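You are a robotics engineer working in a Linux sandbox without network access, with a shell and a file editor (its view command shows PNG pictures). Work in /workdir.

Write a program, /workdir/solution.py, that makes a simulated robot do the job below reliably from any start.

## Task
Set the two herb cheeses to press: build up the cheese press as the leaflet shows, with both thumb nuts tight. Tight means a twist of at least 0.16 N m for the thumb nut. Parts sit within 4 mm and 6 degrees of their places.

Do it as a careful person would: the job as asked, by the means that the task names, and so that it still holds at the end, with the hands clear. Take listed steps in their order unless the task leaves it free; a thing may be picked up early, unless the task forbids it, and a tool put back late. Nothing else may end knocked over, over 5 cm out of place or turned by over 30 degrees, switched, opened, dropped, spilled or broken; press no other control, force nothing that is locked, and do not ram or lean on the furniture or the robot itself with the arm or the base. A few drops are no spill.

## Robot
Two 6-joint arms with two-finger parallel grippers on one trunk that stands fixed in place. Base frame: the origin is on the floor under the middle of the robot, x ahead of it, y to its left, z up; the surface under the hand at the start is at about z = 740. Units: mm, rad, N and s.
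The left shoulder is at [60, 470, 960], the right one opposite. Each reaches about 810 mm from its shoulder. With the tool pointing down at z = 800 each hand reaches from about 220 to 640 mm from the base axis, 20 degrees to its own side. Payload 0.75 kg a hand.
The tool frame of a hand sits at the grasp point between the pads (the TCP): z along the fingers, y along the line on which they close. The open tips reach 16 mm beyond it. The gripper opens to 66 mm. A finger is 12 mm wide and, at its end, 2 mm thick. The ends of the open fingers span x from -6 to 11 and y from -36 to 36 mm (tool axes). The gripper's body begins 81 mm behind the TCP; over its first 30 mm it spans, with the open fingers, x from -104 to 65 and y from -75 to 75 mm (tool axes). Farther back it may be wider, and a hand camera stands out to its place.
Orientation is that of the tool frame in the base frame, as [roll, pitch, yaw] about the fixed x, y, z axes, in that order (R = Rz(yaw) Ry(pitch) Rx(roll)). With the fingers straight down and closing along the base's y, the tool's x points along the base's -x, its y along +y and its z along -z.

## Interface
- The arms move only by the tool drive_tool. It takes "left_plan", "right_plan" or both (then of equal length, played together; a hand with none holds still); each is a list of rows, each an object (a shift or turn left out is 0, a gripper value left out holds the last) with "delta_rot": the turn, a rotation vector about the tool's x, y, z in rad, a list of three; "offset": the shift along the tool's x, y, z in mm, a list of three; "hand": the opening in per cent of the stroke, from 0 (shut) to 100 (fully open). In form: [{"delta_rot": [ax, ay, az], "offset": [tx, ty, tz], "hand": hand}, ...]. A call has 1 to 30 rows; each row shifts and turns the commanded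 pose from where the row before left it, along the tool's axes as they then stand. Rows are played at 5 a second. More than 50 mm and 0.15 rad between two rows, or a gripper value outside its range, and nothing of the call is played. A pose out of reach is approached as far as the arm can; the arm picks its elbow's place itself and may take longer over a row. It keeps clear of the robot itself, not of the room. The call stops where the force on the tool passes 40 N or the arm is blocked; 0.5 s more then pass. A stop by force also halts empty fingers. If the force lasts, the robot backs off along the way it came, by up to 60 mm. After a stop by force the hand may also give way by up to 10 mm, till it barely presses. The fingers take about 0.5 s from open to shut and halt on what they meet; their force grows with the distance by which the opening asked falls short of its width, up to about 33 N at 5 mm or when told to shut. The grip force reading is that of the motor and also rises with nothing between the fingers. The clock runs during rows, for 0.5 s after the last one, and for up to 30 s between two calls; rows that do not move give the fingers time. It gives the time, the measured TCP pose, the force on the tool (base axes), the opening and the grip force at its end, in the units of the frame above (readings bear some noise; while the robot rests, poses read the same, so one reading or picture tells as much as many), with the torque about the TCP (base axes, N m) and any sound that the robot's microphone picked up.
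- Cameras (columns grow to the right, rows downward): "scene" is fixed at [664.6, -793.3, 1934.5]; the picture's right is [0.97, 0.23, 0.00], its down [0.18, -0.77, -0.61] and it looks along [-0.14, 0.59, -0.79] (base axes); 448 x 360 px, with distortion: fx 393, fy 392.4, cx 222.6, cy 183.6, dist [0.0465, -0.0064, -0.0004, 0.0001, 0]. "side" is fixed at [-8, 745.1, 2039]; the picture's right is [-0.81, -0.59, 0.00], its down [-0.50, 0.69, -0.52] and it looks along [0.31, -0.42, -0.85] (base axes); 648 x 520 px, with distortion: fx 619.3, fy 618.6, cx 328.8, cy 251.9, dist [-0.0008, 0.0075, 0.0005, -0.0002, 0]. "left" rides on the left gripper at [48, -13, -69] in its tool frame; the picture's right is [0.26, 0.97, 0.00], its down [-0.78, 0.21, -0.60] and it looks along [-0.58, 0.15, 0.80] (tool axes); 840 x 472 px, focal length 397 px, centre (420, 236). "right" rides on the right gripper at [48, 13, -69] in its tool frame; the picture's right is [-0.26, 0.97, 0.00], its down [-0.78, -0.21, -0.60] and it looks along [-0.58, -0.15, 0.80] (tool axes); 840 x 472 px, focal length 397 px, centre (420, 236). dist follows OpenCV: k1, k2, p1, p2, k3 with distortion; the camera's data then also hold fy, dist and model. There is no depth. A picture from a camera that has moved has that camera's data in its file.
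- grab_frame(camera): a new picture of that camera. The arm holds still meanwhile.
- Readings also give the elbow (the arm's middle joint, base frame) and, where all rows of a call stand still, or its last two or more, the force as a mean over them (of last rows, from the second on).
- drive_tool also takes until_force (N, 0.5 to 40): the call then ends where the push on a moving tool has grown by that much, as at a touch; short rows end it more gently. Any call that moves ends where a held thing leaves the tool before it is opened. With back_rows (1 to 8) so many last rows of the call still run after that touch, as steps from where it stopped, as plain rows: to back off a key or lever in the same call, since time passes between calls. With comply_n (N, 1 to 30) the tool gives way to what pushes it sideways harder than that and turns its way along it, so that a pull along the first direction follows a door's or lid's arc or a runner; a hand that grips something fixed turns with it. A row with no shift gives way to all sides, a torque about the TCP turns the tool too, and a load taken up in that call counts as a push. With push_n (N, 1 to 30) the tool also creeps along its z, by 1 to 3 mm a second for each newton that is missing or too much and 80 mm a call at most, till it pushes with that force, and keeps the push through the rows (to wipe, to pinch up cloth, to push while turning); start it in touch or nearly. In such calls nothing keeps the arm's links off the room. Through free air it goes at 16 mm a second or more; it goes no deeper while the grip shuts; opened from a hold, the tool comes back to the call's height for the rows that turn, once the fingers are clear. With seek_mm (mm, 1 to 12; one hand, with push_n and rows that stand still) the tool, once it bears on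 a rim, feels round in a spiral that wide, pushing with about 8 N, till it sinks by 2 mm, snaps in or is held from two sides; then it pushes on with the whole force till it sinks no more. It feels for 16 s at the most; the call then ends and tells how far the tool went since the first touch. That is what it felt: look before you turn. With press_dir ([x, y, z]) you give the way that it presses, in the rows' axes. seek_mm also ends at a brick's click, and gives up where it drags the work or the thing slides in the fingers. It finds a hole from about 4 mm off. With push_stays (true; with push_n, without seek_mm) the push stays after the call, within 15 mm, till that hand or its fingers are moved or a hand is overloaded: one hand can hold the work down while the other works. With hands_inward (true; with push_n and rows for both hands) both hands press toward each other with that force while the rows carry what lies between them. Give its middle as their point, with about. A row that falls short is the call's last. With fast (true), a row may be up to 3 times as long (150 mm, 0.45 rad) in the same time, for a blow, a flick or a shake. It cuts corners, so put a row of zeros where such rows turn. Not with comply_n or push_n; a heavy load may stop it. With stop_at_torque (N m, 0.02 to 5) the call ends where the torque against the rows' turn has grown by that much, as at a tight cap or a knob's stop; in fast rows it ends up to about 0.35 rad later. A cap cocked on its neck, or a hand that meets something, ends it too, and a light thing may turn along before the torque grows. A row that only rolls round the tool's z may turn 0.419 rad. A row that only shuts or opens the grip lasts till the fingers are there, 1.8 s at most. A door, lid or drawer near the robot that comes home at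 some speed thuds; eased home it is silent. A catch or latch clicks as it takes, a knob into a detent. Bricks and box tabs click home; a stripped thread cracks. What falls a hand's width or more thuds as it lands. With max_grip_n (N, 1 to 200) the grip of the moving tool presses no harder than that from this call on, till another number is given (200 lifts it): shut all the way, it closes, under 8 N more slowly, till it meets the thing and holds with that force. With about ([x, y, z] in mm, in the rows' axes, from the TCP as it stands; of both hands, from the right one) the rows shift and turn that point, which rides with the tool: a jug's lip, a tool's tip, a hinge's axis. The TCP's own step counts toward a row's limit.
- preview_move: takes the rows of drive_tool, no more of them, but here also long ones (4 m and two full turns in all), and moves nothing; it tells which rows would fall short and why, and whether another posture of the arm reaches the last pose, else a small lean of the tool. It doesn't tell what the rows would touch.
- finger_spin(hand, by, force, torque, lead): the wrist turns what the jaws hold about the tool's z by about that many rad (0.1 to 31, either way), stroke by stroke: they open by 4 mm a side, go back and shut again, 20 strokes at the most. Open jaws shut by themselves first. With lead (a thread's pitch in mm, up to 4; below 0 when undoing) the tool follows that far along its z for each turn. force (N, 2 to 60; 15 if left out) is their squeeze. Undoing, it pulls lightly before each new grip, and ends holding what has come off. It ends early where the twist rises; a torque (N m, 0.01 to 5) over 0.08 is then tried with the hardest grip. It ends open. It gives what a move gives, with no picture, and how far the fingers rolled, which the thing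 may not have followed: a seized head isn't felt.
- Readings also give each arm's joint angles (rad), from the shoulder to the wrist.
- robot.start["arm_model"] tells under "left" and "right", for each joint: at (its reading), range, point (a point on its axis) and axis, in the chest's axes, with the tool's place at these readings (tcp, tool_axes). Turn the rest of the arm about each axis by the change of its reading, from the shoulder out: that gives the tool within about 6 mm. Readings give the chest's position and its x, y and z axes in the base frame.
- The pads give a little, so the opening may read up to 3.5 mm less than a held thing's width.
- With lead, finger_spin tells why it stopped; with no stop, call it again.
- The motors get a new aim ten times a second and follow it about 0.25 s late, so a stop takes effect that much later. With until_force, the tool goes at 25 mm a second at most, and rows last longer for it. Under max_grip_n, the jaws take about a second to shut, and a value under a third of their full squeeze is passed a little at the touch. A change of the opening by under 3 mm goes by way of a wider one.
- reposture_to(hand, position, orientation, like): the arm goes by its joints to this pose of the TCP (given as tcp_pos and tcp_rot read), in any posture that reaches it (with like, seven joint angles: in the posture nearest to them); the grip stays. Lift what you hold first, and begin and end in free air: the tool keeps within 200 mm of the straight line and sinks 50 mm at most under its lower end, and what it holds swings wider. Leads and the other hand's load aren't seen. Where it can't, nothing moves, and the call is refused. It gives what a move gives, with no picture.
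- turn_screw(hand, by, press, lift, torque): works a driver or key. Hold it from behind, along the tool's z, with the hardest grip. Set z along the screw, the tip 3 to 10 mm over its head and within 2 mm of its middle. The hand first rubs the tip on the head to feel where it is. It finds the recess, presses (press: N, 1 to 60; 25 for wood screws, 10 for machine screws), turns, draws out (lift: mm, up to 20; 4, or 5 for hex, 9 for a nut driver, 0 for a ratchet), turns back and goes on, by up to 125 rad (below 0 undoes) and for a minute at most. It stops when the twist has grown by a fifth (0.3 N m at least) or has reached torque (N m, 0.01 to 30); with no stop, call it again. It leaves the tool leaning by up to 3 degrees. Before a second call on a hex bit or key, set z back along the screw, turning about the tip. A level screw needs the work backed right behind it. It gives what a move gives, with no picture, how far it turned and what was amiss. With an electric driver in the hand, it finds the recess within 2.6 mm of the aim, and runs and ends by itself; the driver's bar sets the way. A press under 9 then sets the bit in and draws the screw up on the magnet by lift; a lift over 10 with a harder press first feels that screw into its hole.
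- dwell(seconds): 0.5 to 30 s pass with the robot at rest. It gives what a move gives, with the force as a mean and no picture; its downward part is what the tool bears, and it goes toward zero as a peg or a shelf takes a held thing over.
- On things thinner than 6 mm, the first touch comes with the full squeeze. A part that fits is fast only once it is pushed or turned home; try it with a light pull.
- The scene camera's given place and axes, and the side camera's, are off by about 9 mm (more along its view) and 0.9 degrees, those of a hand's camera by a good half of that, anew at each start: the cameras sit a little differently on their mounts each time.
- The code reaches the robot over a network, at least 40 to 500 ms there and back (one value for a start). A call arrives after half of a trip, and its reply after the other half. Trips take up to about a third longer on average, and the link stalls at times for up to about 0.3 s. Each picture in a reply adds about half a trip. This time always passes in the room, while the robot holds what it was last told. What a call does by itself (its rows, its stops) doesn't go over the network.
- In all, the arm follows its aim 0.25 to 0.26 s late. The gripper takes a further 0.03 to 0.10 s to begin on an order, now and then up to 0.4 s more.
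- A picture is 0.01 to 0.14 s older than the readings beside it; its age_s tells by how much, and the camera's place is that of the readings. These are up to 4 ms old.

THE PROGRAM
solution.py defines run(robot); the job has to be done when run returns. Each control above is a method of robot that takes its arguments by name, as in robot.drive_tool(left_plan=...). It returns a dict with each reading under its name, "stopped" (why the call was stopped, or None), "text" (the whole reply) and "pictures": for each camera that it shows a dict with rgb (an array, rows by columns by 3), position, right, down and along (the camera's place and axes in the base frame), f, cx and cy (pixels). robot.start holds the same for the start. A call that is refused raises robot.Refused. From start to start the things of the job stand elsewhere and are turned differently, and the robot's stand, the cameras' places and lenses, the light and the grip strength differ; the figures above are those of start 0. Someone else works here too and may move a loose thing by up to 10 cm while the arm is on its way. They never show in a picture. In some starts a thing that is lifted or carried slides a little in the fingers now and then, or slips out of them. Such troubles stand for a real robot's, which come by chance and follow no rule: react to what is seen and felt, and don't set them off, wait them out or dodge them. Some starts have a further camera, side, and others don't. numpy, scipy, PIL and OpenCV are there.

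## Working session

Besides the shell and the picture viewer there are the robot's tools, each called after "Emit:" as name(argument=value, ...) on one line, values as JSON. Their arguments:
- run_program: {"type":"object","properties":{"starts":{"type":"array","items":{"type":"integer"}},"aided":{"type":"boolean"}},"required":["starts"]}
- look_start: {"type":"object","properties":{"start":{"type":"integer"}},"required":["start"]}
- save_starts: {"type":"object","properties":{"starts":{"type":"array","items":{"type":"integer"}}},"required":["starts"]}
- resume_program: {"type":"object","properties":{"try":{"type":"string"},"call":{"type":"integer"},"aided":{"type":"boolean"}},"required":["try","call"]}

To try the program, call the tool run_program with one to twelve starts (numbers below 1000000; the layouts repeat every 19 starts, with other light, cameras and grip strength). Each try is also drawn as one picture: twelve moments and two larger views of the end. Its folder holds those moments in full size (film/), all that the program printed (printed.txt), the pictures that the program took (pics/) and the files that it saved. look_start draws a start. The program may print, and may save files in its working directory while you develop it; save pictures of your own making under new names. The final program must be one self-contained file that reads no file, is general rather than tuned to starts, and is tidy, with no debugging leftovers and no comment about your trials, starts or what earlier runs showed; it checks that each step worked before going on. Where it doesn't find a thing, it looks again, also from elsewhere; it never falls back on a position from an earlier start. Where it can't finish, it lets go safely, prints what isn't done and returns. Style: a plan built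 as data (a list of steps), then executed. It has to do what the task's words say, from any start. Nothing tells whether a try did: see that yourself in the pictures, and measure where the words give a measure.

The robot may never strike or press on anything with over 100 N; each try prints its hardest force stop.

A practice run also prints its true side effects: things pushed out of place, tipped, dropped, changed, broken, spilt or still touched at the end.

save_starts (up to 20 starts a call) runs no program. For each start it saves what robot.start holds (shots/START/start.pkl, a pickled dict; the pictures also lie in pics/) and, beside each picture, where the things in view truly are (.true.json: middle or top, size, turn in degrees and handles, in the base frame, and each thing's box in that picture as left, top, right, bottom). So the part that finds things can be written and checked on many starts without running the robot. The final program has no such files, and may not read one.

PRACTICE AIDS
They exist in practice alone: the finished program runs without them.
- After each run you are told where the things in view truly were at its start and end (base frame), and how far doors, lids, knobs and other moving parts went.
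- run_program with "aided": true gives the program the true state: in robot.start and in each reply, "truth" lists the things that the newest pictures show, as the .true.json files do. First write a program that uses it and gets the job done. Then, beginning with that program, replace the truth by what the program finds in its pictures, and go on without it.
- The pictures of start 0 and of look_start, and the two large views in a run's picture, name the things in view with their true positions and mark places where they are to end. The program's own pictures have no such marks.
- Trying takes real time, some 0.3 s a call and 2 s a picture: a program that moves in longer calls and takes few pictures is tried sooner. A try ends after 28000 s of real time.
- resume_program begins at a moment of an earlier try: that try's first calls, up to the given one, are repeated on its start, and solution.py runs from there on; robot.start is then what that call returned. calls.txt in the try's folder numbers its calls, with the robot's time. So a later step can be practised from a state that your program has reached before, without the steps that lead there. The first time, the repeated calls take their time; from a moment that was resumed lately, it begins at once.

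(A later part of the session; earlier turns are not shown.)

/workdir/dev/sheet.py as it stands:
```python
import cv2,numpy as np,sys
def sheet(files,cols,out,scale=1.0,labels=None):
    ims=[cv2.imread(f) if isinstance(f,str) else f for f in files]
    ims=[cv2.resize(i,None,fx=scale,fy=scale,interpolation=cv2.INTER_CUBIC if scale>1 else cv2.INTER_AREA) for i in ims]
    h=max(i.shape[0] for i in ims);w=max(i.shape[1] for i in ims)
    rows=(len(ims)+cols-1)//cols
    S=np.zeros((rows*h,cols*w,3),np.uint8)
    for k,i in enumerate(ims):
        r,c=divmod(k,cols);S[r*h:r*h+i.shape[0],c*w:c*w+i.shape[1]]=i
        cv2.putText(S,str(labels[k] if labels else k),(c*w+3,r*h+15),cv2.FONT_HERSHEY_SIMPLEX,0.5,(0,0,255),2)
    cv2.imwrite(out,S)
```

```bash
cd /workdir; ls dev dev/src runs | head -100; wc -l dev/src/*; cat dev/build.py
```

```text
dev:
__pycache__
ba.pkl
ba.py
build.py
col.pkl
dbg.py
fing.pkl
kin0.py
lib0.py
lib1.py
sheet.py
sol.py
src
t1.py
t10.py
t11.py
t2.py
t3.py
t4.py
t5.py
t6.py
t7.py
t8.py
t9.py
vis0.py

dev/src:
a_geometry.py
b_shapes.py
c_vision.py
d_world.py

runs:
002_start16
003_start0
004_start0
005_start0
006_start0
007_start0
007_start11
007_start4
008_start0
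009_start8
010_start8
011_start11
012_start11
013_start0
013_start10
013_start12
013_start14
013_start15
013_start16
013_start17
013_start3
013_start4
013_start7
   81 dev/src/a_geometry.py
  120 dev/src/b_shapes.py
  244 dev/src/c_vision.py
  326 dev/src/d_world.py
  771 total
import glob,re,sys
src=''.join(open(f).read() for f in sorted(glob.glob('/workdir/dev/src/*.py')))
open('/workdir/dev/sol.py','w').write(src)
```

```bash
cd /workdir/dev/src; cat a_geometry.py b_shapes.py
```

```text
"""Build up the cheese press with two arms and their hand cameras.

The parts are found by fitting their outlines to the pictures. The same fit calibrates the
arms, so that a part in the fingers can be lined up with its place. PLAN lists the steps.
Lengths are in mm and angles in rad; a pose is a 4 x 4 matrix.
"""
import itertools
from collections import namedtuple

import cv2
import numpy as np
from numpy.linalg import inv, norm
from scipy.spatial.transform import Rotation

TABLE = 740.0
WORK_AREA = np.array([[195.0, -730.0], [830.0, 670.0]])
DEG = np.pi / 180
UP = np.array([0.0, 0.0, 1.0])


class Setback(Exception):
    """A step did not come out as it should."""


# ---------------------------------------------------------------------------- geometry

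def frame(shift=(0, 0, 0), turn=(0, 0, 0)):
    pose = np.eye(4)
    pose[:3, :3] = cv2.Rodrigues(np.array(turn, float))[0]
    pose[:3, 3] = shift
    return pose


def rise(height):
    return frame((0, 0, height))


def spin(angle):
    return frame(turn=(0, 0, angle))


def turn_of(pose):
    return Rotation.from_matrix(pose[:3, :3]).as_rotvec()


def apply(pose, points):
    return np.asarray(points) @ pose[:3, :3].T + pose[:3, 3]


def about(point, turn):
    """The motion that turns space about a point."""
    return frame(point, turn) @ frame(-np.asarray(point))


def nudged(pose, step):
    """The pose shifted by step[:3] and turned about its own origin by step[3:], in outer axes."""
    return frame(step[:3]) @ about(pose[:3, 3], step[3:]) @ pose


def unit(vectors):
    return vectors / np.maximum(norm(vectors, axis=-1, keepdims=True), 1e-9)


def cross(a, b):
    product = np.empty(np.broadcast_shapes(a.shape, b.shape))
    for i, j, k in ((0, 1, 2), (1, 2, 0), (2, 0, 1)):
        product[..., i] = a[..., j] * b[..., k] - a[..., k] * b[..., j]
    return product


def tilt_of(pose):
    return float(np.arccos(np.clip(pose[2, 2], -1, 1)))


def bearing(vector):
    return float(np.arctan2(vector[1], vector[0]))


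def corners(xs, ys, zs):
    return np.array(list(itertools.product(xs, ys, zs)), float)


# ---------------------------------------------------------------------------- shapes

def oblong(length, width, radius, centre=(0, 0)):
    """Points around a rectangle with round corners, anticlockwise."""
    count = int(np.clip(radius, 4, 16))
    arcs = []
    for quarter, signs in enumerate([(1, 1), (-1, 1), (-1, -1), (1, -1)]):
        angles = (quarter + (np.arange(count) + 0.5) / count) * np.pi / 2
        middle = np.multiply(signs, (length / 2 - radius, width / 2 - radius)) + centre
        arcs.append(middle + radius * np.c_[np.cos(angles), np.sin(angles)])
    points = []
    for arc, following in zip(arcs, arcs[1:] + arcs[:1]):
        side = np.linspace(arc[-1], following[0], 2 + int(norm(following[0] - arc[-1]) / 4))
        points += [arc, side[1:-1]]
    return np.pad(np.vstack(points), ((0, 0), (0, 1)))


def circle(radius, centre=(0, 0), lobe=0.0):
    """Points around a circle, or around a knob with eight lobes of that height."""
    angles = np.linspace(0, 2 * np.pi, 64 if radius > 7 else 32, endpoint=False)
    radii = radius + lobe * np.cos(8 * angles)
    return np.c_[centre[0] + radii * np.cos(angles), centre[1] + radii * np.sin(angles), 0 * angles]


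def normals_of(rim):
    ahead = unit(np.roll(rim, -1, 0) - rim)
    return cross(unit(ahead + np.roll(ahead, 1, 0)), UP)


class Prism:
    """A body with upright sides. Bores show as rims in its top; a floor makes the bore a cavity."""
    SIDES = np.vstack([circle(1.0)[::2], UP, -UP])

    def __init__(self, rim, low, high, bevel=0.5, bores=(), floor=None, faint=False):
        self.rim, self.low, self.high, self.bevel, self.faint = rim, low, high, bevel, faint
        self.normals = normals_of(rim)
        self.convex_normals = normals_of(cv2.blur(np.tile(rim, (3, 1)), (1, 9))[len(rim):2 * len(rim)])
        self.bores = [(bore + UP * high, normals_of(bore)) for bore in bores]
        self.cavity = None if floor is None else Prism(bores[0], floor, high + 1)
        self.vertices = np.vstack([rim + UP * low, rim + UP * high])
        self.extent = (self.vertices @ self.SIDES.T).max(0)
        self.middle = self.vertices.mean(0)
        self.radius = norm(self.vertices - self.middle, axis=1).max()

    def distance(self, points):
        """How far the points lie outside of the body, at least."""
        return (points @ self.SIDES.T - self.extent).max(-1)

    def edges(self, eye):
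        """Points of the outline seen from the eye, their outward normals, and which are not bores."""
        facing = ((eye - self.rim) * self.convex_normals).sum(1) > 0
        core, along = self.rim - self.bevel * self.normals, cross(UP, self.normals)
        low, high = self.low + self.bevel, self.high - self.bevel
        pieces = []
        for height, sign, in_view in ((low, -1, eye[2] < low), (high, 1, eye[2] > high)):
            shown = facing != in_view
            pieces.append((core[shown] + UP * height, along[shown], self.normals[shown] + sign * UP))
        heights = np.arange(low + 1, high, 2.0)[:, None] * UP
        for i in np.flatnonzero(facing != np.roll(facing, 1)):
            pieces.append((core[i] + heights, UP + 0 * heights, self.normals[i] + 0 * heights))
        outer = sum(len(piece[0]) for piece in pieces)
        if eye[2] > self.high + 10:
            pieces += [(bore, cross(UP, normals), normals) for bore, normals in self.bores]
        points, along, outward = (np.vstack(column) for column in zip(*pieces))
        normals = unit(cross(along, points - eye))
        normals *= np.where((normals * outward).sum(1) < 0, -1, 1)[:, None]
        points[:outer] += self.bevel * normals[:outer]
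        return points, normals, np.arange(len(points)) < outer

    def hides(self, eye, points):
        rays = points - eye
        hidden = norm(cross(unit(rays), self.middle - eye), axis=1) < self.radius
        if hidden.any():
            rays = rays[hidden]
            slopes = rays @ self.SIDES.T + 1e-9
            meets = (self.extent - 0.3 - self.SIDES @ eye) / slopes
            enter = np.where(slopes < 0, meets, 0).max(1)
            blocked = enter < np.where(slopes > 0, meets, 1).min(1).clip(max=1)
            if self.cavity:
                blocked &= np.maximum(self.cavity.distance(eye + rays * enter[:, None]),
                                      self.cavity.distance(eye + rays)) > 0.5
            hidden[hidden] = blocked
        return hidden


ROD_X, ROD_TOP = 105.0, 181.0
RING_X = 40.0
SIDES_OF_PRESS = (-1, 1)

# Each kind has its origin under its middle. `turns` is the order of its symmetry, 0 if round.
Kind = namedtuple("Kind", "count colour turns prisms")
KINDS = {
    "base": Kind(1, "pale", 2, [Prism(oblong(250, 120, 12), 0, 12, 1.5)] + [
        Prism(circle(4, (side * ROD_X, 0)), 18, ROD_TOP, 1.3, faint=True) for side in SIDES_OF_PRESS]),
    "tray": Kind(1, "pale", 2, [Prism(oblong(170, 90, 8), 0, 22, 0.8, [oblong(164, 84, 5)], floor=3)]),
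    "grid": Kind(1, "blue", 2, [Prism(oblong(160, 80, 10), 0, 4, 0.8), Prism(oblong(8, 30, 2), 4, 34)] + [
        Prism(circle(35, (side * RING_X, 0)), 4, 10, 0.8, [circle(31.5, (side * RING_X, 0))], floor=4, faint=True)
        for side in SIDES_OF_PRESS]),
    "mould": Kind(2, "pale", 0, [Prism(circle(30), 0, 60, 0.8, [circle(27)], floor=3)]),
    "cheese": Kind(2, "pale", 0, [Prism(circle(25.5), 0, 46, 4)]),
    "follower": Kind(2, "tan", 0, [Prism(circle(26), 0, 12, 1.5), Prism(circle(13), 12, 40, 1.5)]),
    "bar": Kind(1, "tan", 2, [
        Prism(oblong(244, 32, 1), 0, 16, 0.8, [circle(5, (side * ROD_X, 0)) for side in SIDES_OF_PRESS])]),
    "spring": Kind(2, "blue", 0, [Prism(circle(8.7), 0, 36, 1.5)]),
    "washer": Kind(2, "tan", 0, [Prism(circle(12), 0, 6, 0.5, [circle(5)])]),
    "nut": Kind(2, "red", 0, [Prism(circle(15.2, lobe=0.75), 0, 18, 0.5, [circle(4.3)])]),
    "slate": Kind(1, "dark", 2, [Prism(oblong(160, 75, 10), 0, 8, 0.8)]),
}


def finger_pieces(opening):
    """The two fingers as convex sets of points in the tool frame."""
    tip = corners((-2, 7.8), (0, 2.2), (16.5,))
    waist = corners((-13.2, 14.2), (3, 15.7), (-15,))
    root = corners((-24, 20), (5, 28), (-45,))
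    hub = np.vstack([corners((10, 16), (3, 30), (-28,)), corners((10, 22), (3, 55), (-40, -58))])
    pieces = [np.vstack([tip, waist]), np.vstack([waist, root]), hub]
    return [(piece + (0, opening / 2, 0)) * (1, sign, 1) for sign in (1, -1) for piece in pieces]
```

```bash
cd /workdir/dev/src; cat c_vision.py
```

```text
# ---------------------------------------------------------------------------- pictures

FOCAL, CENTRE, SIZE = 397.1, np.array([419.5, 235.5]), np.array([840, 472])

# Colours as the log of red and of blue over green, taken against the table's.
SHADES = [  # name, middle, spread, range of the log of brightness
    ("table", (0.0, 0.0), (0.04, 0.06), (-1.3, 9)), ("pale", (0.16, 0.08), (0.04, 0.07), (-0.6, 9)),
    ("dark", (0.15, 0.12), (0.1, 0.1), (-9, -0.6)), ("red", (1.3, -0.15), (0.28, 0.2), (-9, 9)),
    ("tan", (0.41, -0.32), (0.07, 0.16), (-1.4, 9)), ("tan", (0.38, -1.2), (0.1, 0.3), (-1.8, 9)),
    ("blue", (-0.8, 0.62), (0.22, 0.08), (-9, 9)), ("blue", (-0.36, 0.85), (0.16, 0.14), (-9, 9)),
]
COLOURS = ["pale", "dark", "red", "tan", "blue"]
LABEL = {name: number for number, name in enumerate(["table", *COLOURS, "unseen"])}
TABLE_TINT = np.array([-0.115, -0.15, 5.2])


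def pixels_of(points):
    """Pixels of points that are given in the camera's frame."""
    return points[..., :2] / np.maximum(points[..., 2:], 1.0) * FOCAL + CENTRE


def rays_of(camera, pixels):
    return np.c_[(pixels - CENTRE) / FOCAL, np.ones(len(pixels))] @ camera[:3, :3].T


def on_level(camera, pixels, height):
    """Where the pixels' rays meet a level plane."""
    rays = rays_of(camera, pixels)
    return camera[:3, 3] + rays * (height - camera[2, 3]) / np.minimum(rays[:, 2:], -1e-3)


def lookup(image, pixels):
    columns, rows = (np.clip(np.rint(pixels[..., i]).astype(int), 0, SIZE[i] - 1) for i in (0, 1))
    return image[rows, columns]


def paint(mask, points, value):
    """Fill the convex hull of points that are given in the camera's frame."""
    points = points[points[:, 2] > 4]
    if len(points) > 2:
        cv2.fillConvexPoly(mask, cv2.convexHull(pixels_of(points).round().astype(np.int32)), value)


def profiles(image, pixels, normals, steps):
    grid = (pixels[:, None] + normals[:, None] * steps[None, :, None]).astype(np.float32)
    return cv2.remap(image, grid[..., 0], grid[..., 1], cv2.INTER_LINEAR, borderMode=cv2.BORDER_REPLICATE)


def peaks(strength, steps, windows, least):
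    """The strongest peak near the middle of each row, and whether it is a real one."""
    best = (strength * np.exp(-0.5 * (steps / windows[:, None]) ** 2)
            * (abs(steps) <= windows[:, None] + 0.5))[:, 1:-1].argmax(1) + 1
    before, top, after = (strength[np.arange(len(best)), best + i] for i in (-1, 0, 1))
    fine = np.clip(0.5 * (before - after) / np.minimum(before - 2 * top + after, -1e-6), -1, 1)
    return steps[best] + fine * (steps[1] - steps[0]), (top > least) & (top >= np.maximum(before, after))


class Picture:
    """A hand camera's picture with its colour labels and the arm's readings at that moment."""

    def __init__(self, rgb, joints, opening, tint):
        self.joints, self.opening = joints, opening
        self.image = cv2.GaussianBlur(rgb.astype(np.float32), (0, 0), 0.7)
        red, green, blue = cv2.split(np.log(self.image + 8))
        tones = [red - green, blue - green, green]
        sparse = np.stack([tone[::4, ::4].ravel() for tone in tones], 1)
        for spread in (0.08, 0.05):
            like = (norm(sparse[:, :2] - tint[:2], axis=1) < spread) & (abs(sparse[:, 2] - tint[2]) < 0.5)
            if like.sum() > 1200:
                tint = np.median(sparse[like], 0)
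        self.tint = tint
        reds, blues, light = (tone - np.float32(level) for tone, level in zip(tones, tint))
        misfit = np.stack([abs(reds - middle[0]) / spread[0] + abs(blues - middle[1]) / spread[1]
                           + np.float32(50) * ((light < least) | (light > most))
                           for _, middle, spread, (least, most) in SHADES])
        self.labels = np.array([LABEL[shade[0]] for shade in SHADES], np.uint8)[misfit.argmin(0)]

    def mask_fingers(self, mount):
        mask = np.zeros_like(self.labels)
        for piece in finger_pieces(self.opening):
            paint(mask, apply(inv(mount), piece), 1)
        mask = cv2.dilate(mask, np.ones((9, 9), np.uint8))
        mask[:3] = mask[-3:] = mask[:, :3] = mask[:, -3:] = 1
        self.labels[mask > 0] = LABEL["unseen"]

    def sharp_edges(self, pixels, normals, windows):
        """Offsets along the normals to the nearest change of colour or brightness."""
        steps = np.arange(-windows.max() - 1.5, windows.max() + 1.6, 0.5)
        shades = profiles(self.image, pixels, normals, steps)
        change = shades[:, 2:] - shades[:, :-2]
        return peaks(norm(change - 0.6 * change.mean(2, keepdims=True), axis=2), steps[1:-1], windows, 2.5)

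    def colour_edges(self, pixels, normals, windows, colours):
        """Offsets along the normals to the nearest place where a colour ends."""
        steps = np.arange(-round(windows.max()) - 4.5, round(windows.max()) + 5)
        labels = lookup(self.labels, pixels[:, None] + normals[:, None] * steps[None, :, None])
        inside = labels == colours[:, None]
        outside = np.where(labels == LABEL["table"], 1, 0.7 * (~inside & (labels != LABEL["unseen"])))
        count = len(steps) - 5
        strength = (sum(inside[:, i:i + count] for i in range(3)) * sum(outside[:, i:i + count] for i in range(3, 6)))
        return peaks(strength / 9, steps[2:-3] + 0.5, windows, 0.4)


def robust_step(slopes, offsets, scale, information, pull):
    """One Gauss-Newton step that discounts outliers, with the information that results.
    Columns of the slopes beyond the state are biases of unit spread, which are eliminated."""
    size = len(pull)
    prior = np.eye(slopes.shape[1])
    prior[:size, :size] = information
    step, pull = np.zeros(len(prior)), np.pad(pull, (0, len(prior) - size))
    for _ in range(4):
        weights = 0.3 / (scale ** 2 + (offsets - slopes @ step) ** 2)
        total = prior + slopes.T @ (slopes * weights[:, None])
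        step = np.linalg.solve(total, slopes.T @ (weights * offsets) + pull)
    return step[:size], total[:size, :size] - total[:size, size:] @ inv(total[size:, size:]) @ total[size:, :size]


def in_picture(camera, points, normals):
    """Pixels of edge points, the edges' normals there, and pixels per mm of the points' motion."""
    local, across = (points - camera[:3, 3]) @ camera[:3, :3], normals @ camera[:3, :2]
    gain = FOCAL / np.maximum(local[:, 2], 1) / np.maximum(norm(across, axis=1), 1e-3)
    return pixels_of(local), unit(across), normals * gain[:, None]


def motion_slopes(points, gradients, origin, axes):
    """Pixels per mm and per rad of a shift and a turn about the origin, given in these axes."""
    return np.c_[gradients @ axes, cross(points - origin, gradients) @ axes]


def find_mount(pictures, nominal):
    """The camera's true place on the hand, from the outlines of the open fingers."""
    lines = np.array([[(7.8, 2.2, 16.5), (14.2, 15.7, -15)], [(-2, 0, 16.5), (7.8, 0, 16.5)],
                      [(-2, 0, 16.5), (-13.2, 3, -15)]]) + (0, pictures[0].opening / 2, 0)
    lines = np.vstack([lines, lines * (1, -1, 1)])
    points = np.vstack([np.linspace(*line, 16)[1:-1] for line in lines])
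    along = np.repeat(lines[:, 1] - lines[:, 0], 14, 0)
    core = np.repeat([lines[:3].mean((0, 1)), lines[3:].mean((0, 1))], 42, 0)
    brightness = np.median([picture.image.max(2) for picture in pictures], 0)
    information = np.diag(np.repeat([3.7, 0.45 * DEG], 3) ** -2.0)
    error = np.zeros(6)
    for window in (45, 30, 16, 8, 4, 2, 2):
        mount = nudged(nominal, error)
        normals = unit(cross(along, points - mount[:3, 3]))
        normals *= np.sign(((points - core) * normals).sum(1))[:, None]
        pixels, across, gradients = in_picture(mount, points, normals)
        steps = np.arange(-window - 1.5, window + 1.6, 0.5)
        shades = profiles(brightness, pixels, across, steps)
        offsets, found = peaks(shades[:, 2:] - shades[:, :-2], steps[1:-1], np.full(len(points), window), 8)
        slopes = -motion_slopes(points, gradients, mount[:3, 3], np.eye(3))
        error += robust_step(slopes[found], offsets[found], max(window / 4, 0.3), information, -information @ error)[0]
    return nudged(nominal, error)


def blobs_of(mask):
    """The contours of a mask's patches, without specks and threads."""
    mask = cv2.morphologyEx(mask.astype(np.uint8), cv2.MORPH_CLOSE, np.ones((3, 3), np.uint8))
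    mask = cv2.morphologyEx(mask, cv2.MORPH_OPEN, np.ones((5, 5), np.uint8))
    contours = cv2.findContours(mask, cv2.RETR_EXTERNAL, cv2.CHAIN_APPROX_NONE)[0]
    return [contour[:, 0].astype(np.float32) for contour in contours if len(contour) >= 20]


def landmarks(picture, camera):
    """Kind and middle pixel of each patch that is wholly in view and has the size of a known thing."""
    cut = cv2.dilate((picture.labels == LABEL["unseen"]).astype(np.uint8), np.ones((7, 7), np.uint8))
    marks = []
    for colour in COLOURS:
        for blob in blobs_of(picture.labels == LABEL[colour]):
            ground = on_level(camera, blob, TABLE).astype(np.float32)
            moments = cv2.moments(ground[:, :2].copy())
            middle = np.array([moments["m10"], moments["m01"], TABLE * moments["m00"]]) / max(moments["m00"], 1)
            if lookup(cut, blob).mean() > 0.05 or norm(middle - camera[:3, 3]) > 750:
                continue
            misfits = {}
            for name, kind in KINDS.items():
                if kind.colour == colour:
                    shape = pixels_of(apply(inv(camera), kind.prisms[0].vertices + middle)).astype(np.float32)
                    misfits[name] = abs(np.log(cv2.contourArea(cv2.convexHull(shape)) / cv2.contourArea(blob)))
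            if min(misfits.values()) < 0.5:
                marks.append((min(misfits, key=misfits.get), pixels_of(apply(inv(camera), middle))))
    return marks


def bare_outline(kind, pose, camera):
    """Pixels and normals of the line along which a thing of this kind would meet its background."""
    eye = apply(inv(pose), camera[:3, 3])
    prisms = [prism for prism in KINDS[kind].prisms if not prism.faint]
    pieces = []
    for prism in prisms:
        points, normals, keep = prism.edges(eye)
        for other in prisms:
            if other is not prism:
                keep &= ~other.hides(eye, eye + 3 * (points - eye))
        pieces.append(np.c_[points, normals][keep])
    pieces = np.vstack(pieces)
    pixels, across, _ = in_picture(camera, apply(pose, pieces[:, :3]), pieces[:, 3:] @ pose[:3, :3].T)
    keep = thinned(pixels, max(2, np.ptp(pixels, axis=0).sum() / 45))
    return pixels[keep], across[keep]


def thinned(pixels, spacing):
    """Picks points of a run so that they lie about that many pixels apart."""
    length = np.r_[0, np.cumsum(norm(np.diff(pixels, axis=0), axis=1))]
    return np.diff(length // spacing, prepend=-1) > 0


def contrast(labels, colour, pixels, across, slack):
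    """For each point of an outline: how well it parts the colour from a background, 0 to 1."""
    inner, outer = (lookup(labels, pixels + sign * slack * across) for sign in (-1, 1))
    background = np.full(len(LABEL), 0.55)
    background[[LABEL["table"], LABEL["dark"]]] = 1, 0.85
    background[LABEL[colour]] = 0
    seen = (inner != LABEL["unseen"]) & (outer != LABEL["unseen"])
    return np.where(seen, (inner == LABEL[colour]) * background[outer], 0.35)


def match(kind, rest, labels, camera, blob):
    """The best score and pose of a thing of this kind, lying in its rest pose, on a blob of pixels."""
    colour, prism = KINDS[kind].colour, KINDS[kind].prisms[0]
    height = apply(rest, prism.middle)[2]
    ground = on_level(camera, blob, height)
    heading = cv2.minAreaRect(ground[:, :2].astype(np.float32))[2] * DEG
    lying = abs(rest[2, 2]) < 0.9
    turns = np.arange(24) * np.pi / 12 if lying else [0, np.pi / 2] if KINDS[kind].turns else [0]
    trials = [(ground.mean(0), heading + turn) for turn in turns]
    scale = FOCAL / apply(inv(camera), ground.mean(0))[2]
    slack = max(2.5, 0.12 * scale * np.sqrt(np.ptp(prism.rim[:, 0]) * np.ptp(prism.rim[:, 1])) / 2)
    reach, step = np.minimum(np.ptp(blob, axis=0) / 2, 14 * slack) + slack, slack
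    for swing in (7 * DEG, 3 * DEG, 1.5 * DEG, 0):
        shifts = corners(*(np.arange(-(side // step), side // step + 1) * step for side in reach), (0,))[:, :2]
        results = []
        for middle, heading in trials:
            pose = frame(middle * (1, 1, 0), (0, 0, heading)) @ rest
            pixels, across = bare_outline(kind, pose, camera)
            scores = contrast(labels, colour, pixels + shifts[:, None], across, slack).mean(1)
            pixel = pixels_of(apply(inv(camera), middle)) + shifts[scores >= scores.max() - 0.01].mean(0)
            results.append((scores.max(), on_level(camera, pixel[None], height)[0], heading))
        score, middle, heading = max(results, key=lambda result: result[0])
        if score < 0.35:
            break
        trials = [(middle, heading + turn) for turn in ((0, -swing, swing) if len(turns) > 1 else (0,))]
        reach, step = (2 * slack, 2 * slack), slack / 2
    return score, frame(middle * (1, 1, 0), (0, 0, heading)) @ rest
```

```bash
cd /workdir/dev/src; cat d_world.py; cat ../dbg.py ../t9.py
```

```text
# ---------------------------------------------------------------------------- the arms' geometry

SHOULDERS = {"left": np.array([60.0, 470.0, 960.0]), "right": np.array([60.0, -470.0, 960.0])}
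MOUNTS = {"left": frame((48, -13, -69), np.radians([-31.13, -23.9, 72.39])),
          "right": frame((48, 13, -69), np.radians([-25.68, -33.25, 100.75]))}
UPPER_ARM, FOREARM, HAND = np.array([59.55, 0, 300]), 300.0, 199.7
JOINT_AXES = np.eye(3)[[2, 1, 1, 2, 1, 2]]
JOINT_SHIFTS = np.array([(0, 0, 0), (0, 0, 0), UPPER_ARM, UP * FOREARM, (0, 0, 0), (0, 0, 0)])


def joint_frames(side, joints):
    frames = [frame(SHOULDERS[side])]
    for shift, axis, angle in zip(JOINT_SHIFTS, JOINT_AXES, joints):
        frames.append(frames[-1] @ frame(shift, axis * angle))
    return frames[1:]


def forward(side, joints):
    return joint_frames(side, joints)[-1] @ rise(HAND)


def backward(side, pose):
    """The joint angles for a tool pose, elbow up; a pose out of reach gets a straight arm."""
    wrist = pose[:3, 3] - HAND * pose[:3, 2] - SHOULDERS[side]
    upper, kink = norm(UPPER_ARM), np.arctan2(UPPER_ARM[0], UPPER_ARM[2])
    bend = np.arccos(np.clip((wrist @ wrist - upper ** 2 - FOREARM ** 2) / (2 * upper * FOREARM), -1, 1))
    waist = bearing(wrist)
    lean = (np.arctan2(norm(wrist[:2]), wrist[2]) - kink
            - np.arctan2(FOREARM * np.sin(bend), upper + FOREARM * np.cos(bend)))
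    hand = (spin(waist) @ frame(turn=(0, lean + bend + kink, 0))).T @ pose
    return np.array([waist, lean, bend + kink, bearing(hand[:2, 2]), tilt_of(hand),
                     np.arctan2(hand[2, 1], -hand[2, 0])])


class Chain:
    """An arm's geometry with what is known of its errors: the offsets of its joint readings,
    that of its tool, and a small remainder that changes with the posture."""
    PRIOR = np.r_[np.array([1.5, 0.7, 0.7, 3.5, 1.5, 3.5]) * DEG, [1.2] * 3, [0.25 * DEG] * 3,
                  [0.4] * 3, [0.07 * DEG] * 3]

    def __init__(self, side):
        self.side, self.mount, self.tint = side, MOUNTS[side], TABLE_TINT
        self.errors = np.zeros(18)
        self.joints = self.joints_at_look = np.zeros(6)

    def tool_error(self):
        error = self.errors[6:12] + self.errors[12:]
        return frame(error[:3], error[3:])

    def pose(self):
        return forward(self.side, self.joints + self.errors[:6]) @ self.tool_error()

    def camera(self):
        return self.pose() @ self.mount

    def joints_for(self, pose):
        """What the joints read when the tool truly has this pose."""
        return backward(self.side, pose @ inv(self.tool_error())) - self.errors[:6]

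    def slopes(self, points, gradients):
        """Pixels per unit of each error, for points that stand still in the room."""
        frames = joint_frames(self.side, self.joints + self.errors[:6])
        joints = [cross(points - at[:3, 3], gradients) @ (at[:3, :3] @ axis) for at, axis in zip(frames, JOINT_AXES)]
        pose = self.pose()
        tool = motion_slopes(points, gradients, pose[:3, 3], pose[:3, :3])
        return -np.c_[np.transpose(joints), tool, tool]

    def shift(self, step):
        self.errors = self.errors + step


def align_roughly(views):
    """Set the arms' joint offsets so that the landmarks of all views, (arm, picture), fall together."""
    arms = list(dict.fromkeys(arm for arm, _ in views))
    seen = []
    for arm, picture in views:
        arm.joints = picture.joints
        seen.append(landmarks(picture, arm.camera()))
    names = [(view, kind) for view, marks in enumerate(seen) for kind, _ in marks]
    pairs = np.array([(i, j) for (i, first), (j, second) in itertools.combinations(enumerate(names), 2)
                      if first[0] != second[0] and first[1] == second[1]], int).reshape(-1, 2)

    def gaps(offsets):
        spots = []
        for (arm, picture), marks in zip(views, seen):
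            camera = forward(arm.side, picture.joints + offsets.reshape(-1, 6)[arms.index(arm)]) @ arm.mount
            spots += [on_level(camera, pixel[None], TABLE + KINDS[kind].prisms[0].middle[2])[0, :2]
                      for kind, pixel in marks]
        return np.subtract(*np.reshape(spots, (-1, 2))[pairs.T]).ravel()

    information = np.diag(np.tile(Chain.PRIOR[:6], len(arms)) ** -2.0)
    offsets = np.zeros(len(information))
    for scale in np.geomspace(45, 5, 14):
        now = gaps(offsets)
        slopes = np.transpose([gaps(offsets + step) - now for step in 1e-4 * np.eye(len(offsets))]) / 1e-4
        weights = np.repeat((1 + (norm(now.reshape(-1, 2), axis=1) / scale) ** 2) ** -2.0, 2) / scale ** 2
        offsets -= np.linalg.solve(information + slopes.T @ (slopes * weights[:, None]),
                                   slopes.T @ (weights * now) + information @ offsets)
    for arm, own in zip(arms, offsets.reshape(-1, 6)):
        arm.errors = np.r_[own, np.zeros(12)]


# ---------------------------------------------------------------------------- what is where

ON_TABLE = np.array([40, 40, 0.2, 0.15 * DEG, 0.15 * DEG, 20 * DEG])
PERCHED = np.array([40, 40, 5, 5 * DEG, 5 * DEG, 20 * DEG])  # a cheese may stand on the slate or on its edge

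# The share of a thing's outline that was in view, and the shares of that part which lay on an
# edge, had the thing's colour inside, and had another colour outside as well.
Sighting = namedtuple("Sighting", "share sharp coloured distinct")
UNSEEN = Sighting(0, 0, 0, 0)
FAINT, BORE, OUTER = range(3)


class Thing:
    """A part. Its parent is None in the room, the base once it is fitted, an arm while it is held."""

    def __init__(self, kind):
        self.kind, self.prisms = kind, KINDS[kind].prisms
        self.local = self.parent = None
        self.sighting, self.evidence = UNSEEN, 0.0

    def pose(self):
        return self.local if self.parent is None else self.parent.pose() @ self.local

    def shift(self, step):
        self.local = nudged(self.local, step)


class World:
    """One Kalman filter over the arms' errors and the poses of all things, fed by their outlines."""

    def __init__(self, arms):
        self.arms, self.things = arms, []
        self.covariance = None
        self.forget()

    def forget(self):
        self.things = []
        self.covariance = np.diag(np.tile(Chain.PRIOR ** 2, len(self.arms)))

    def block(self, member):
        if member in self.arms:
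            return slice(18 * self.arms.index(member), 18 * self.arms.index(member) + 18)
        start = 18 * len(self.arms) + 6 * self.things.index(member)
        return slice(start, start + 6)

    def drop(self, thing):
        block = self.block(thing)
        self.covariance = np.delete(np.delete(self.covariance, block, 0), block, 1)
        self.things.remove(thing)

    def put(self, thing, pose, spread, parent=None, pivot=None):
        """Enter a thing at a pose, in place of what was known of it."""
        if thing in self.things:
            self.drop(thing)
        thing.parent, thing.local = parent, pose if parent is None else inv(parent.pose()) @ pose
        self.things.append(thing)
        self.covariance = np.pad(self.covariance, (0, 6))
        self.doubt(thing, spread, pivot)

    def doubt(self, thing, spread, pivot=None):
        """Add uncertainty to a thing's pose, in its parent's axes; turns are about the pivot."""
        root = np.diag(np.array(spread, float))
        if pivot is not None:
            root[:3, 3:] = cross(root[3:, 3:], thing.local[:3, 3] - pivot).T
        self.covariance[self.block(thing), self.block(thing)] += root @ root.T

    def loose(self, kind):
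        """The things of a kind that stand about, the best attested first."""
        return sorted((thing for thing in self.things if thing.kind == kind and thing.parent is None),
                      key=lambda thing: -thing.evidence)

    def in_view(self, camera):
        shown = []
        for thing in self.things:
            local = apply(inv(camera) @ thing.pose(), np.vstack([prism.vertices[::4] for prism in thing.prisms]))
            inside = (abs(pixels_of(local) - CENTRE) < SIZE / 2).all(1) & (local[:, 2] > 10)
            if inside.any() and local[inside, 2].min() < 750:
                shown.append(thing)
        return shown

    def outlines(self, camera, picture):
        """For each thing in view: its visible edge points and normals in its own frame, their roles,
        and the share of its outline that they make up."""
        shown, eye = self.in_view(camera), camera[:3, 3]
        bodies = [(index, thing.pose(), prism) for index, thing in enumerate(shown) for prism in thing.prisms]
        pieces = []
        for number, (index, pose, prism) in enumerate(bodies):
            points, normals, outer = prism.edges(apply(inv(pose), eye))
            placed = apply(pose, points)
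            pixels = pixels_of((placed - eye) @ camera[:3, :3])
            roles = np.where(prism.faint, FAINT, np.where(outer, OUTER, BORE))
            pieces.append(np.c_[points, normals, placed, roles, np.tile((index, number), (len(points), 1)),
                                lookup(picture.labels, pixels) != LABEL["unseen"]][thinned(pixels, 3.5)])
        if not pieces:
            return {}
        table = np.vstack(pieces)
        placed, roles, owners, numbers, visible = table[:, 6:9], *table[:, 9:12].T, table[:, 12] > 0
        for number, (_, pose, prism) in enumerate(bodies):
            tested = visible & (numbers != number)
            visible[tested] = ~prism.hides(apply(inv(pose), eye), apply(inv(pose), placed[tested]))
        outlines = {}
        for index, thing in enumerate(shown):
            own = visible & (owners == index)
            if (own & (roles > FAINT)).sum() > 5 or own.sum() > 20:
                share = visible[(owners == index) & (roles > FAINT)].mean()
                outlines[thing] = table[own, :3], table[own, 3:6], roles[own], share
        return outlines

    def measure(self, arm, picture, outlines, window):
        """How far the picture's edges lie from the outlines, and how that changes with the state."""
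        owners = np.repeat(np.arange(len(outlines)), [len(outline[2]) for outline in outlines.values()])
        poses = np.array([thing.pose() for thing in outlines])[owners]
        points, normals, roles = (np.concatenate(column) for column in list(zip(*outlines.values()))[:3])
        points = np.einsum("nij,nj->ni", poses[:, :3, :3], points) + poses[:, :3, 3]
        pixels, across, gradients = in_picture(arm.camera(), points, np.einsum("nij,nj->ni", poses[:, :3, :3], normals))
        slopes = np.zeros((len(points), len(self.covariance)))
        slopes[:, self.block(arm)] = arm.slopes(points, gradients)
        for index, member in enumerate(outlines):
            own = owners == index
            while isinstance(member, Thing):
                axes = np.eye(3) if member.parent is None else member.parent.pose()[:3, :3]
                slopes[own, self.block(member)] = motion_slopes(points[own], gradients[own], member.pose()[:3, 3], axes)
                member = member.parent
            if member is arm:
                slopes[own, self.block(arm)] = 0
        windows = np.clip(3 * np.sqrt(((slopes @ self.covariance) * slopes).sum(1)) + 1, 2, window)
        offsets, found = picture.sharp_edges(pixels, across, np.minimum(windows, 6))
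        colours, wide = np.array([LABEL[KINDS[thing.kind].colour] for thing in outlines])[owners], windows > 6
        if wide.any():
            offsets[wide], found[wide] = picture.colour_edges(pixels[wide], across[wide], windows[wide], colours[wide])
            found &= ~wide | (roles == OUTER)
        inside, outside = (lookup(picture.labels, pixels + step * across) == colours for step in (-2.5, 2.5))
        biases = np.zeros((len(points), len(outlines), 3))
        biases[np.arange(len(points)), owners] = (np.c_[1.5 * (roles != BORE), across]
                                                  * np.hypot(0.2, 0.08 * norm(gradients, axis=1))[:, None])
        for index, (thing, outline) in enumerate(outlines.items()):
            solid, outer = (owners == index) & (roles > FAINT), (owners == index) & (roles == OUTER)
            thing.sighting = UNSEEN if not outer.any() else Sighting(
                outline[3], (found & (abs(offsets) < 1.3))[solid].mean(), inside[outer].mean(),
                (inside & ~outside)[outer].mean())
        self.dbg = owners, roles, offsets, found, gradients, points  #dbg
        return np.c_[slopes, biases.reshape(len(points), -1)][found], offsets[found]

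    def fit(self, arm, picture, widest):
        """Move the estimate till the outlines lie on the picture's edges."""
        total = information = inv(self.covariance)
        moved = np.zeros(len(self.covariance))
        for thing in self.things:
            thing.sighting = UNSEEN
        for windows in ([size for size in (36, 26, 18) if size <= widest], (12, 8, 5), (3, 2, 2)):
            outlines = self.outlines(arm.camera(), picture) if windows else {}
            for window in windows if outlines else ():
                step, total = robust_step(*self.measure(arm, picture, outlines, window), max(window / 4, 0.6),
                                          information, -information @ moved)
                moved += step
                for member in self.arms + self.things:
                    member.shift(step[self.block(member)])
        covariance = inv(total)
        self.covariance = (covariance + covariance.T) / 2

    def snapshot(self):
        return self.covariance.copy(), [arm.errors for arm in self.arms], {thing: thing.local for thing in self.things}

    def restore(self, snapshot):
        self.covariance, self.things = snapshot[0].copy(), list(snapshot[2])
        for arm, errors in zip(self.arms, snapshot[1]):
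            arm.errors = errors
        for thing, local in snapshot[2].items():
            thing.local = local

    def unexplained(self, camera, picture):
        """The labels without the known things, and the pixels of the work area that are clear of these."""
        covered, area = np.zeros_like(picture.labels), np.zeros_like(picture.labels)
        for thing in self.in_view(camera):
            for prism in thing.prisms:
                paint(covered, apply(inv(camera) @ thing.pose(), prism.vertices), 1)
        spots = apply(inv(camera), corners(*(np.linspace(*span, 30) for span in WORK_AREA.T), (TABLE + 10,)))
        paint(area, spots[spots[:, 2] > 30], 1)
        labels = np.where(covered > 0, np.uint8(LABEL["unseen"]), picture.labels)
        return labels, (area > 0) & (cv2.dilate(covered, np.ones((7, 7), np.uint8)) == 0)

    def discover(self, camera, picture):
        """Kinds and poses of the things in the picture that are not accounted for."""
        labels, free = self.unexplained(camera, picture)
        finds = []
        for colour in COLOURS:
            for blob in blobs_of((labels == LABEL[colour]) & free):
                ground = on_level(camera, blob, TABLE + 10)
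                if norm(ground.mean(0) - camera[:3, 3]) > 750:
                    continue
                area = cv2.contourArea(ground[:, :2].astype(np.float32))
                matches = [(*match(kind, rise(TABLE), labels, camera, blob), kind) for kind in KINDS
                           if KINDS[kind].colour == colour
                           and 0.35 < area / np.prod(np.ptp(KINDS[kind].prisms[0].rim[:, :2], axis=0)) < 9]
                if matches:
                    finds.append(max(matches, key=lambda found: found[0]))
        return [(kind, pose) for score, pose, kind in finds if score > 0.72]

    def observe(self, arm, picture, widest=12):
        """Take in a picture: refine what is known, drop what is gone, add what is new."""
        arm.joints = picture.joints
        kept = min(0.9, np.exp(-norm(arm.joints - arm.joints_at_look) / 0.4))
        remainder = np.arange(len(self.covariance))[self.block(arm)][12:]
        self.covariance[remainder] *= kept
        self.covariance[:, remainder] *= kept
        self.covariance[remainder, remainder] += (1 - kept ** 2) * Chain.PRIOR[12:] ** 2
        arm.errors, arm.joints_at_look = arm.errors * np.r_[np.ones(12), np.full(6, kept)], arm.joints
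        before = self.snapshot()
        self.fit(arm, picture, widest)
        gone = [thing for thing in self.things if thing.parent is None and thing.sighting.share > 0.5
                and min(thing.sighting.coloured, max(thing.sighting.sharp, thing.sighting.distinct)) < 0.35]
        for thing in gone:
            self.drop(thing)
        new = self.discover(arm.camera(), picture)
        if gone or new:
            self.restore(before)
            for thing in gone:
                self.drop(thing)
            for kind, pose in new:
                self.put(Thing(kind), pose, PERCHED if kind == "cheese" else ON_TABLE)
            self.fit(arm, picture, widest)
        for thing in self.things:
            thing.evidence += thing.sighting.share * (thing.sighting.sharp + thing.sighting.distinct - 1)
import numpy as np,cv2,pickle,glob,re,time
import sol
from sol import *
from sheet import sheet
np.set_printoptions(precision=2,suppress=True,linewidth=170)
PAL=np.array([(90,160,90),(255,255,255),(40,40,40),(0,0,255),(80,150,220),(255,0,0),(128,0,128)],np.uint8)
def joints(r,h):
    M=np.eye(4);M[:3,:3]=Rotation.from_euler('xyz',r[h+'_tcp_rot']).as_matrix();M[:3,3]=r[h+'_tcp_pos'];return backward(h,M)
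def overlay(w,arm,pic,sc=1):
    im=cv2.resize(pic.image[...,::-1].astype(np.uint8),None,fx=sc,fy=sc,interpolation=cv2.INTER_CUBIC)
    cam=arm.camera()
    for t,o in w.outlines(cam,pic).items():
        U=pixels_of(apply(inv(cam)@t.pose(),o[0]))
        for u in U: cv2.circle(im,tuple(((u+.5)*sc).astype(int).tolist()),1,(255,0,255),-1)
        cv2.putText(im,'%s %.1f %.1f %.1f %.1f'%(t.kind[:3],*t.sighting),tuple((U.mean(0)*sc).astype(int).tolist()),0,.45,(0,0,160),1)
    return im
def truthpose(t):
    return frame((*t['centre'][:2],t['foot_top_z'][0]),(0,0,t['yaw']*DEG))
from dbg import *
import sys
def load(d,skip=(0,)):
    L=pickle.load(open(d+'/log.pkl','rb'));arms=[Chain('left'),Chain('right')];V={}
    for a in arms:
        V[a]=[]
        for i,l in enumerate([l for l in L if l['cam']==a.side]):
            if i in skip: continue
            p=Picture(l['pic']['rgb'],joints(l['r'],a.side),l['r'][a.side+'_opening'],a.tint);a.tint=p.tint;V[a].append(p)
        a.mount=find_mount(V[a],a.mount)
        for p in V[a]: p.mask_fingers(a.mount)
    return arms,V,list({(t['name'],*t['centre']):t for l in L for t in l['truth']}.values())
def report(w,TT):
    E=[];out=[];used=set()
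    for t in TT:
        k=t['name'].split()[-1];P=truthpose(t)
        if k not in KINDS: continue
        c=min(w.loose(k),key=lambda x:norm(x.pose()[:3,3]-P[:3,3]),default=None)
        e=c.pose()[:3,3]-P[:3,3] if c else np.full(3,999)
        if norm(e)>20: out.append('MISS %s %s'%(k,t['centre']))
        else: E.append(e);used.add(c)
    out+=['EXTRA %s %s %.1f'%(t.kind,t.pose()[:2,3].round(),t.evidence) for t in w.things if t not in used and t.kind!='slate']
    return 'mean %s sd %s minev %.1f %s'%(np.mean(E,0)[:2],np.std(E,0)[:2],min(t.evidence for t in used),out)
def survey(w,arms,V,I=None):
    views=[(a,p) for a in arms for p in V[a]]
    align_roughly(views);print('   rough',*[a.errors[:6]/DEG for a in arms])
    for a,p in views[::-1]: w.observe(a,p,12)
    print('   pass1',*[a.errors[:6]/DEG for a in arms])
    w.covariance*=9
    for a,p in views:
        w.observe(a,p,12)
        if I is not None: I.append(overlay(w,a,p))
    print('   pass2',*[a.errors[:6]/DEG for a in arms])
if __name__=='__main__':
  for s in sys.argv[1:]:
    arms,V,TT=load(f'../runs/013_start{s}');w=World(arms);t=time.time();I=[]
    survey(w,arms,V,I)
    print(s,'%.1fs'%(time.time()-t),report(w,TT))
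    pickle.dump((w,arms,V,TT),open(f'/tmp/w{s}.pkl','wb'))
    for a in []: print('    ',a.errors[:6]/DEG,a.errors[6:9],a.errors[9:12]/DEG,'sd',np.sqrt(np.diag(w.covariance)[w.block(a)][:6])/DEG)
  sheet(I,3,'../view/a.png',.75)
```

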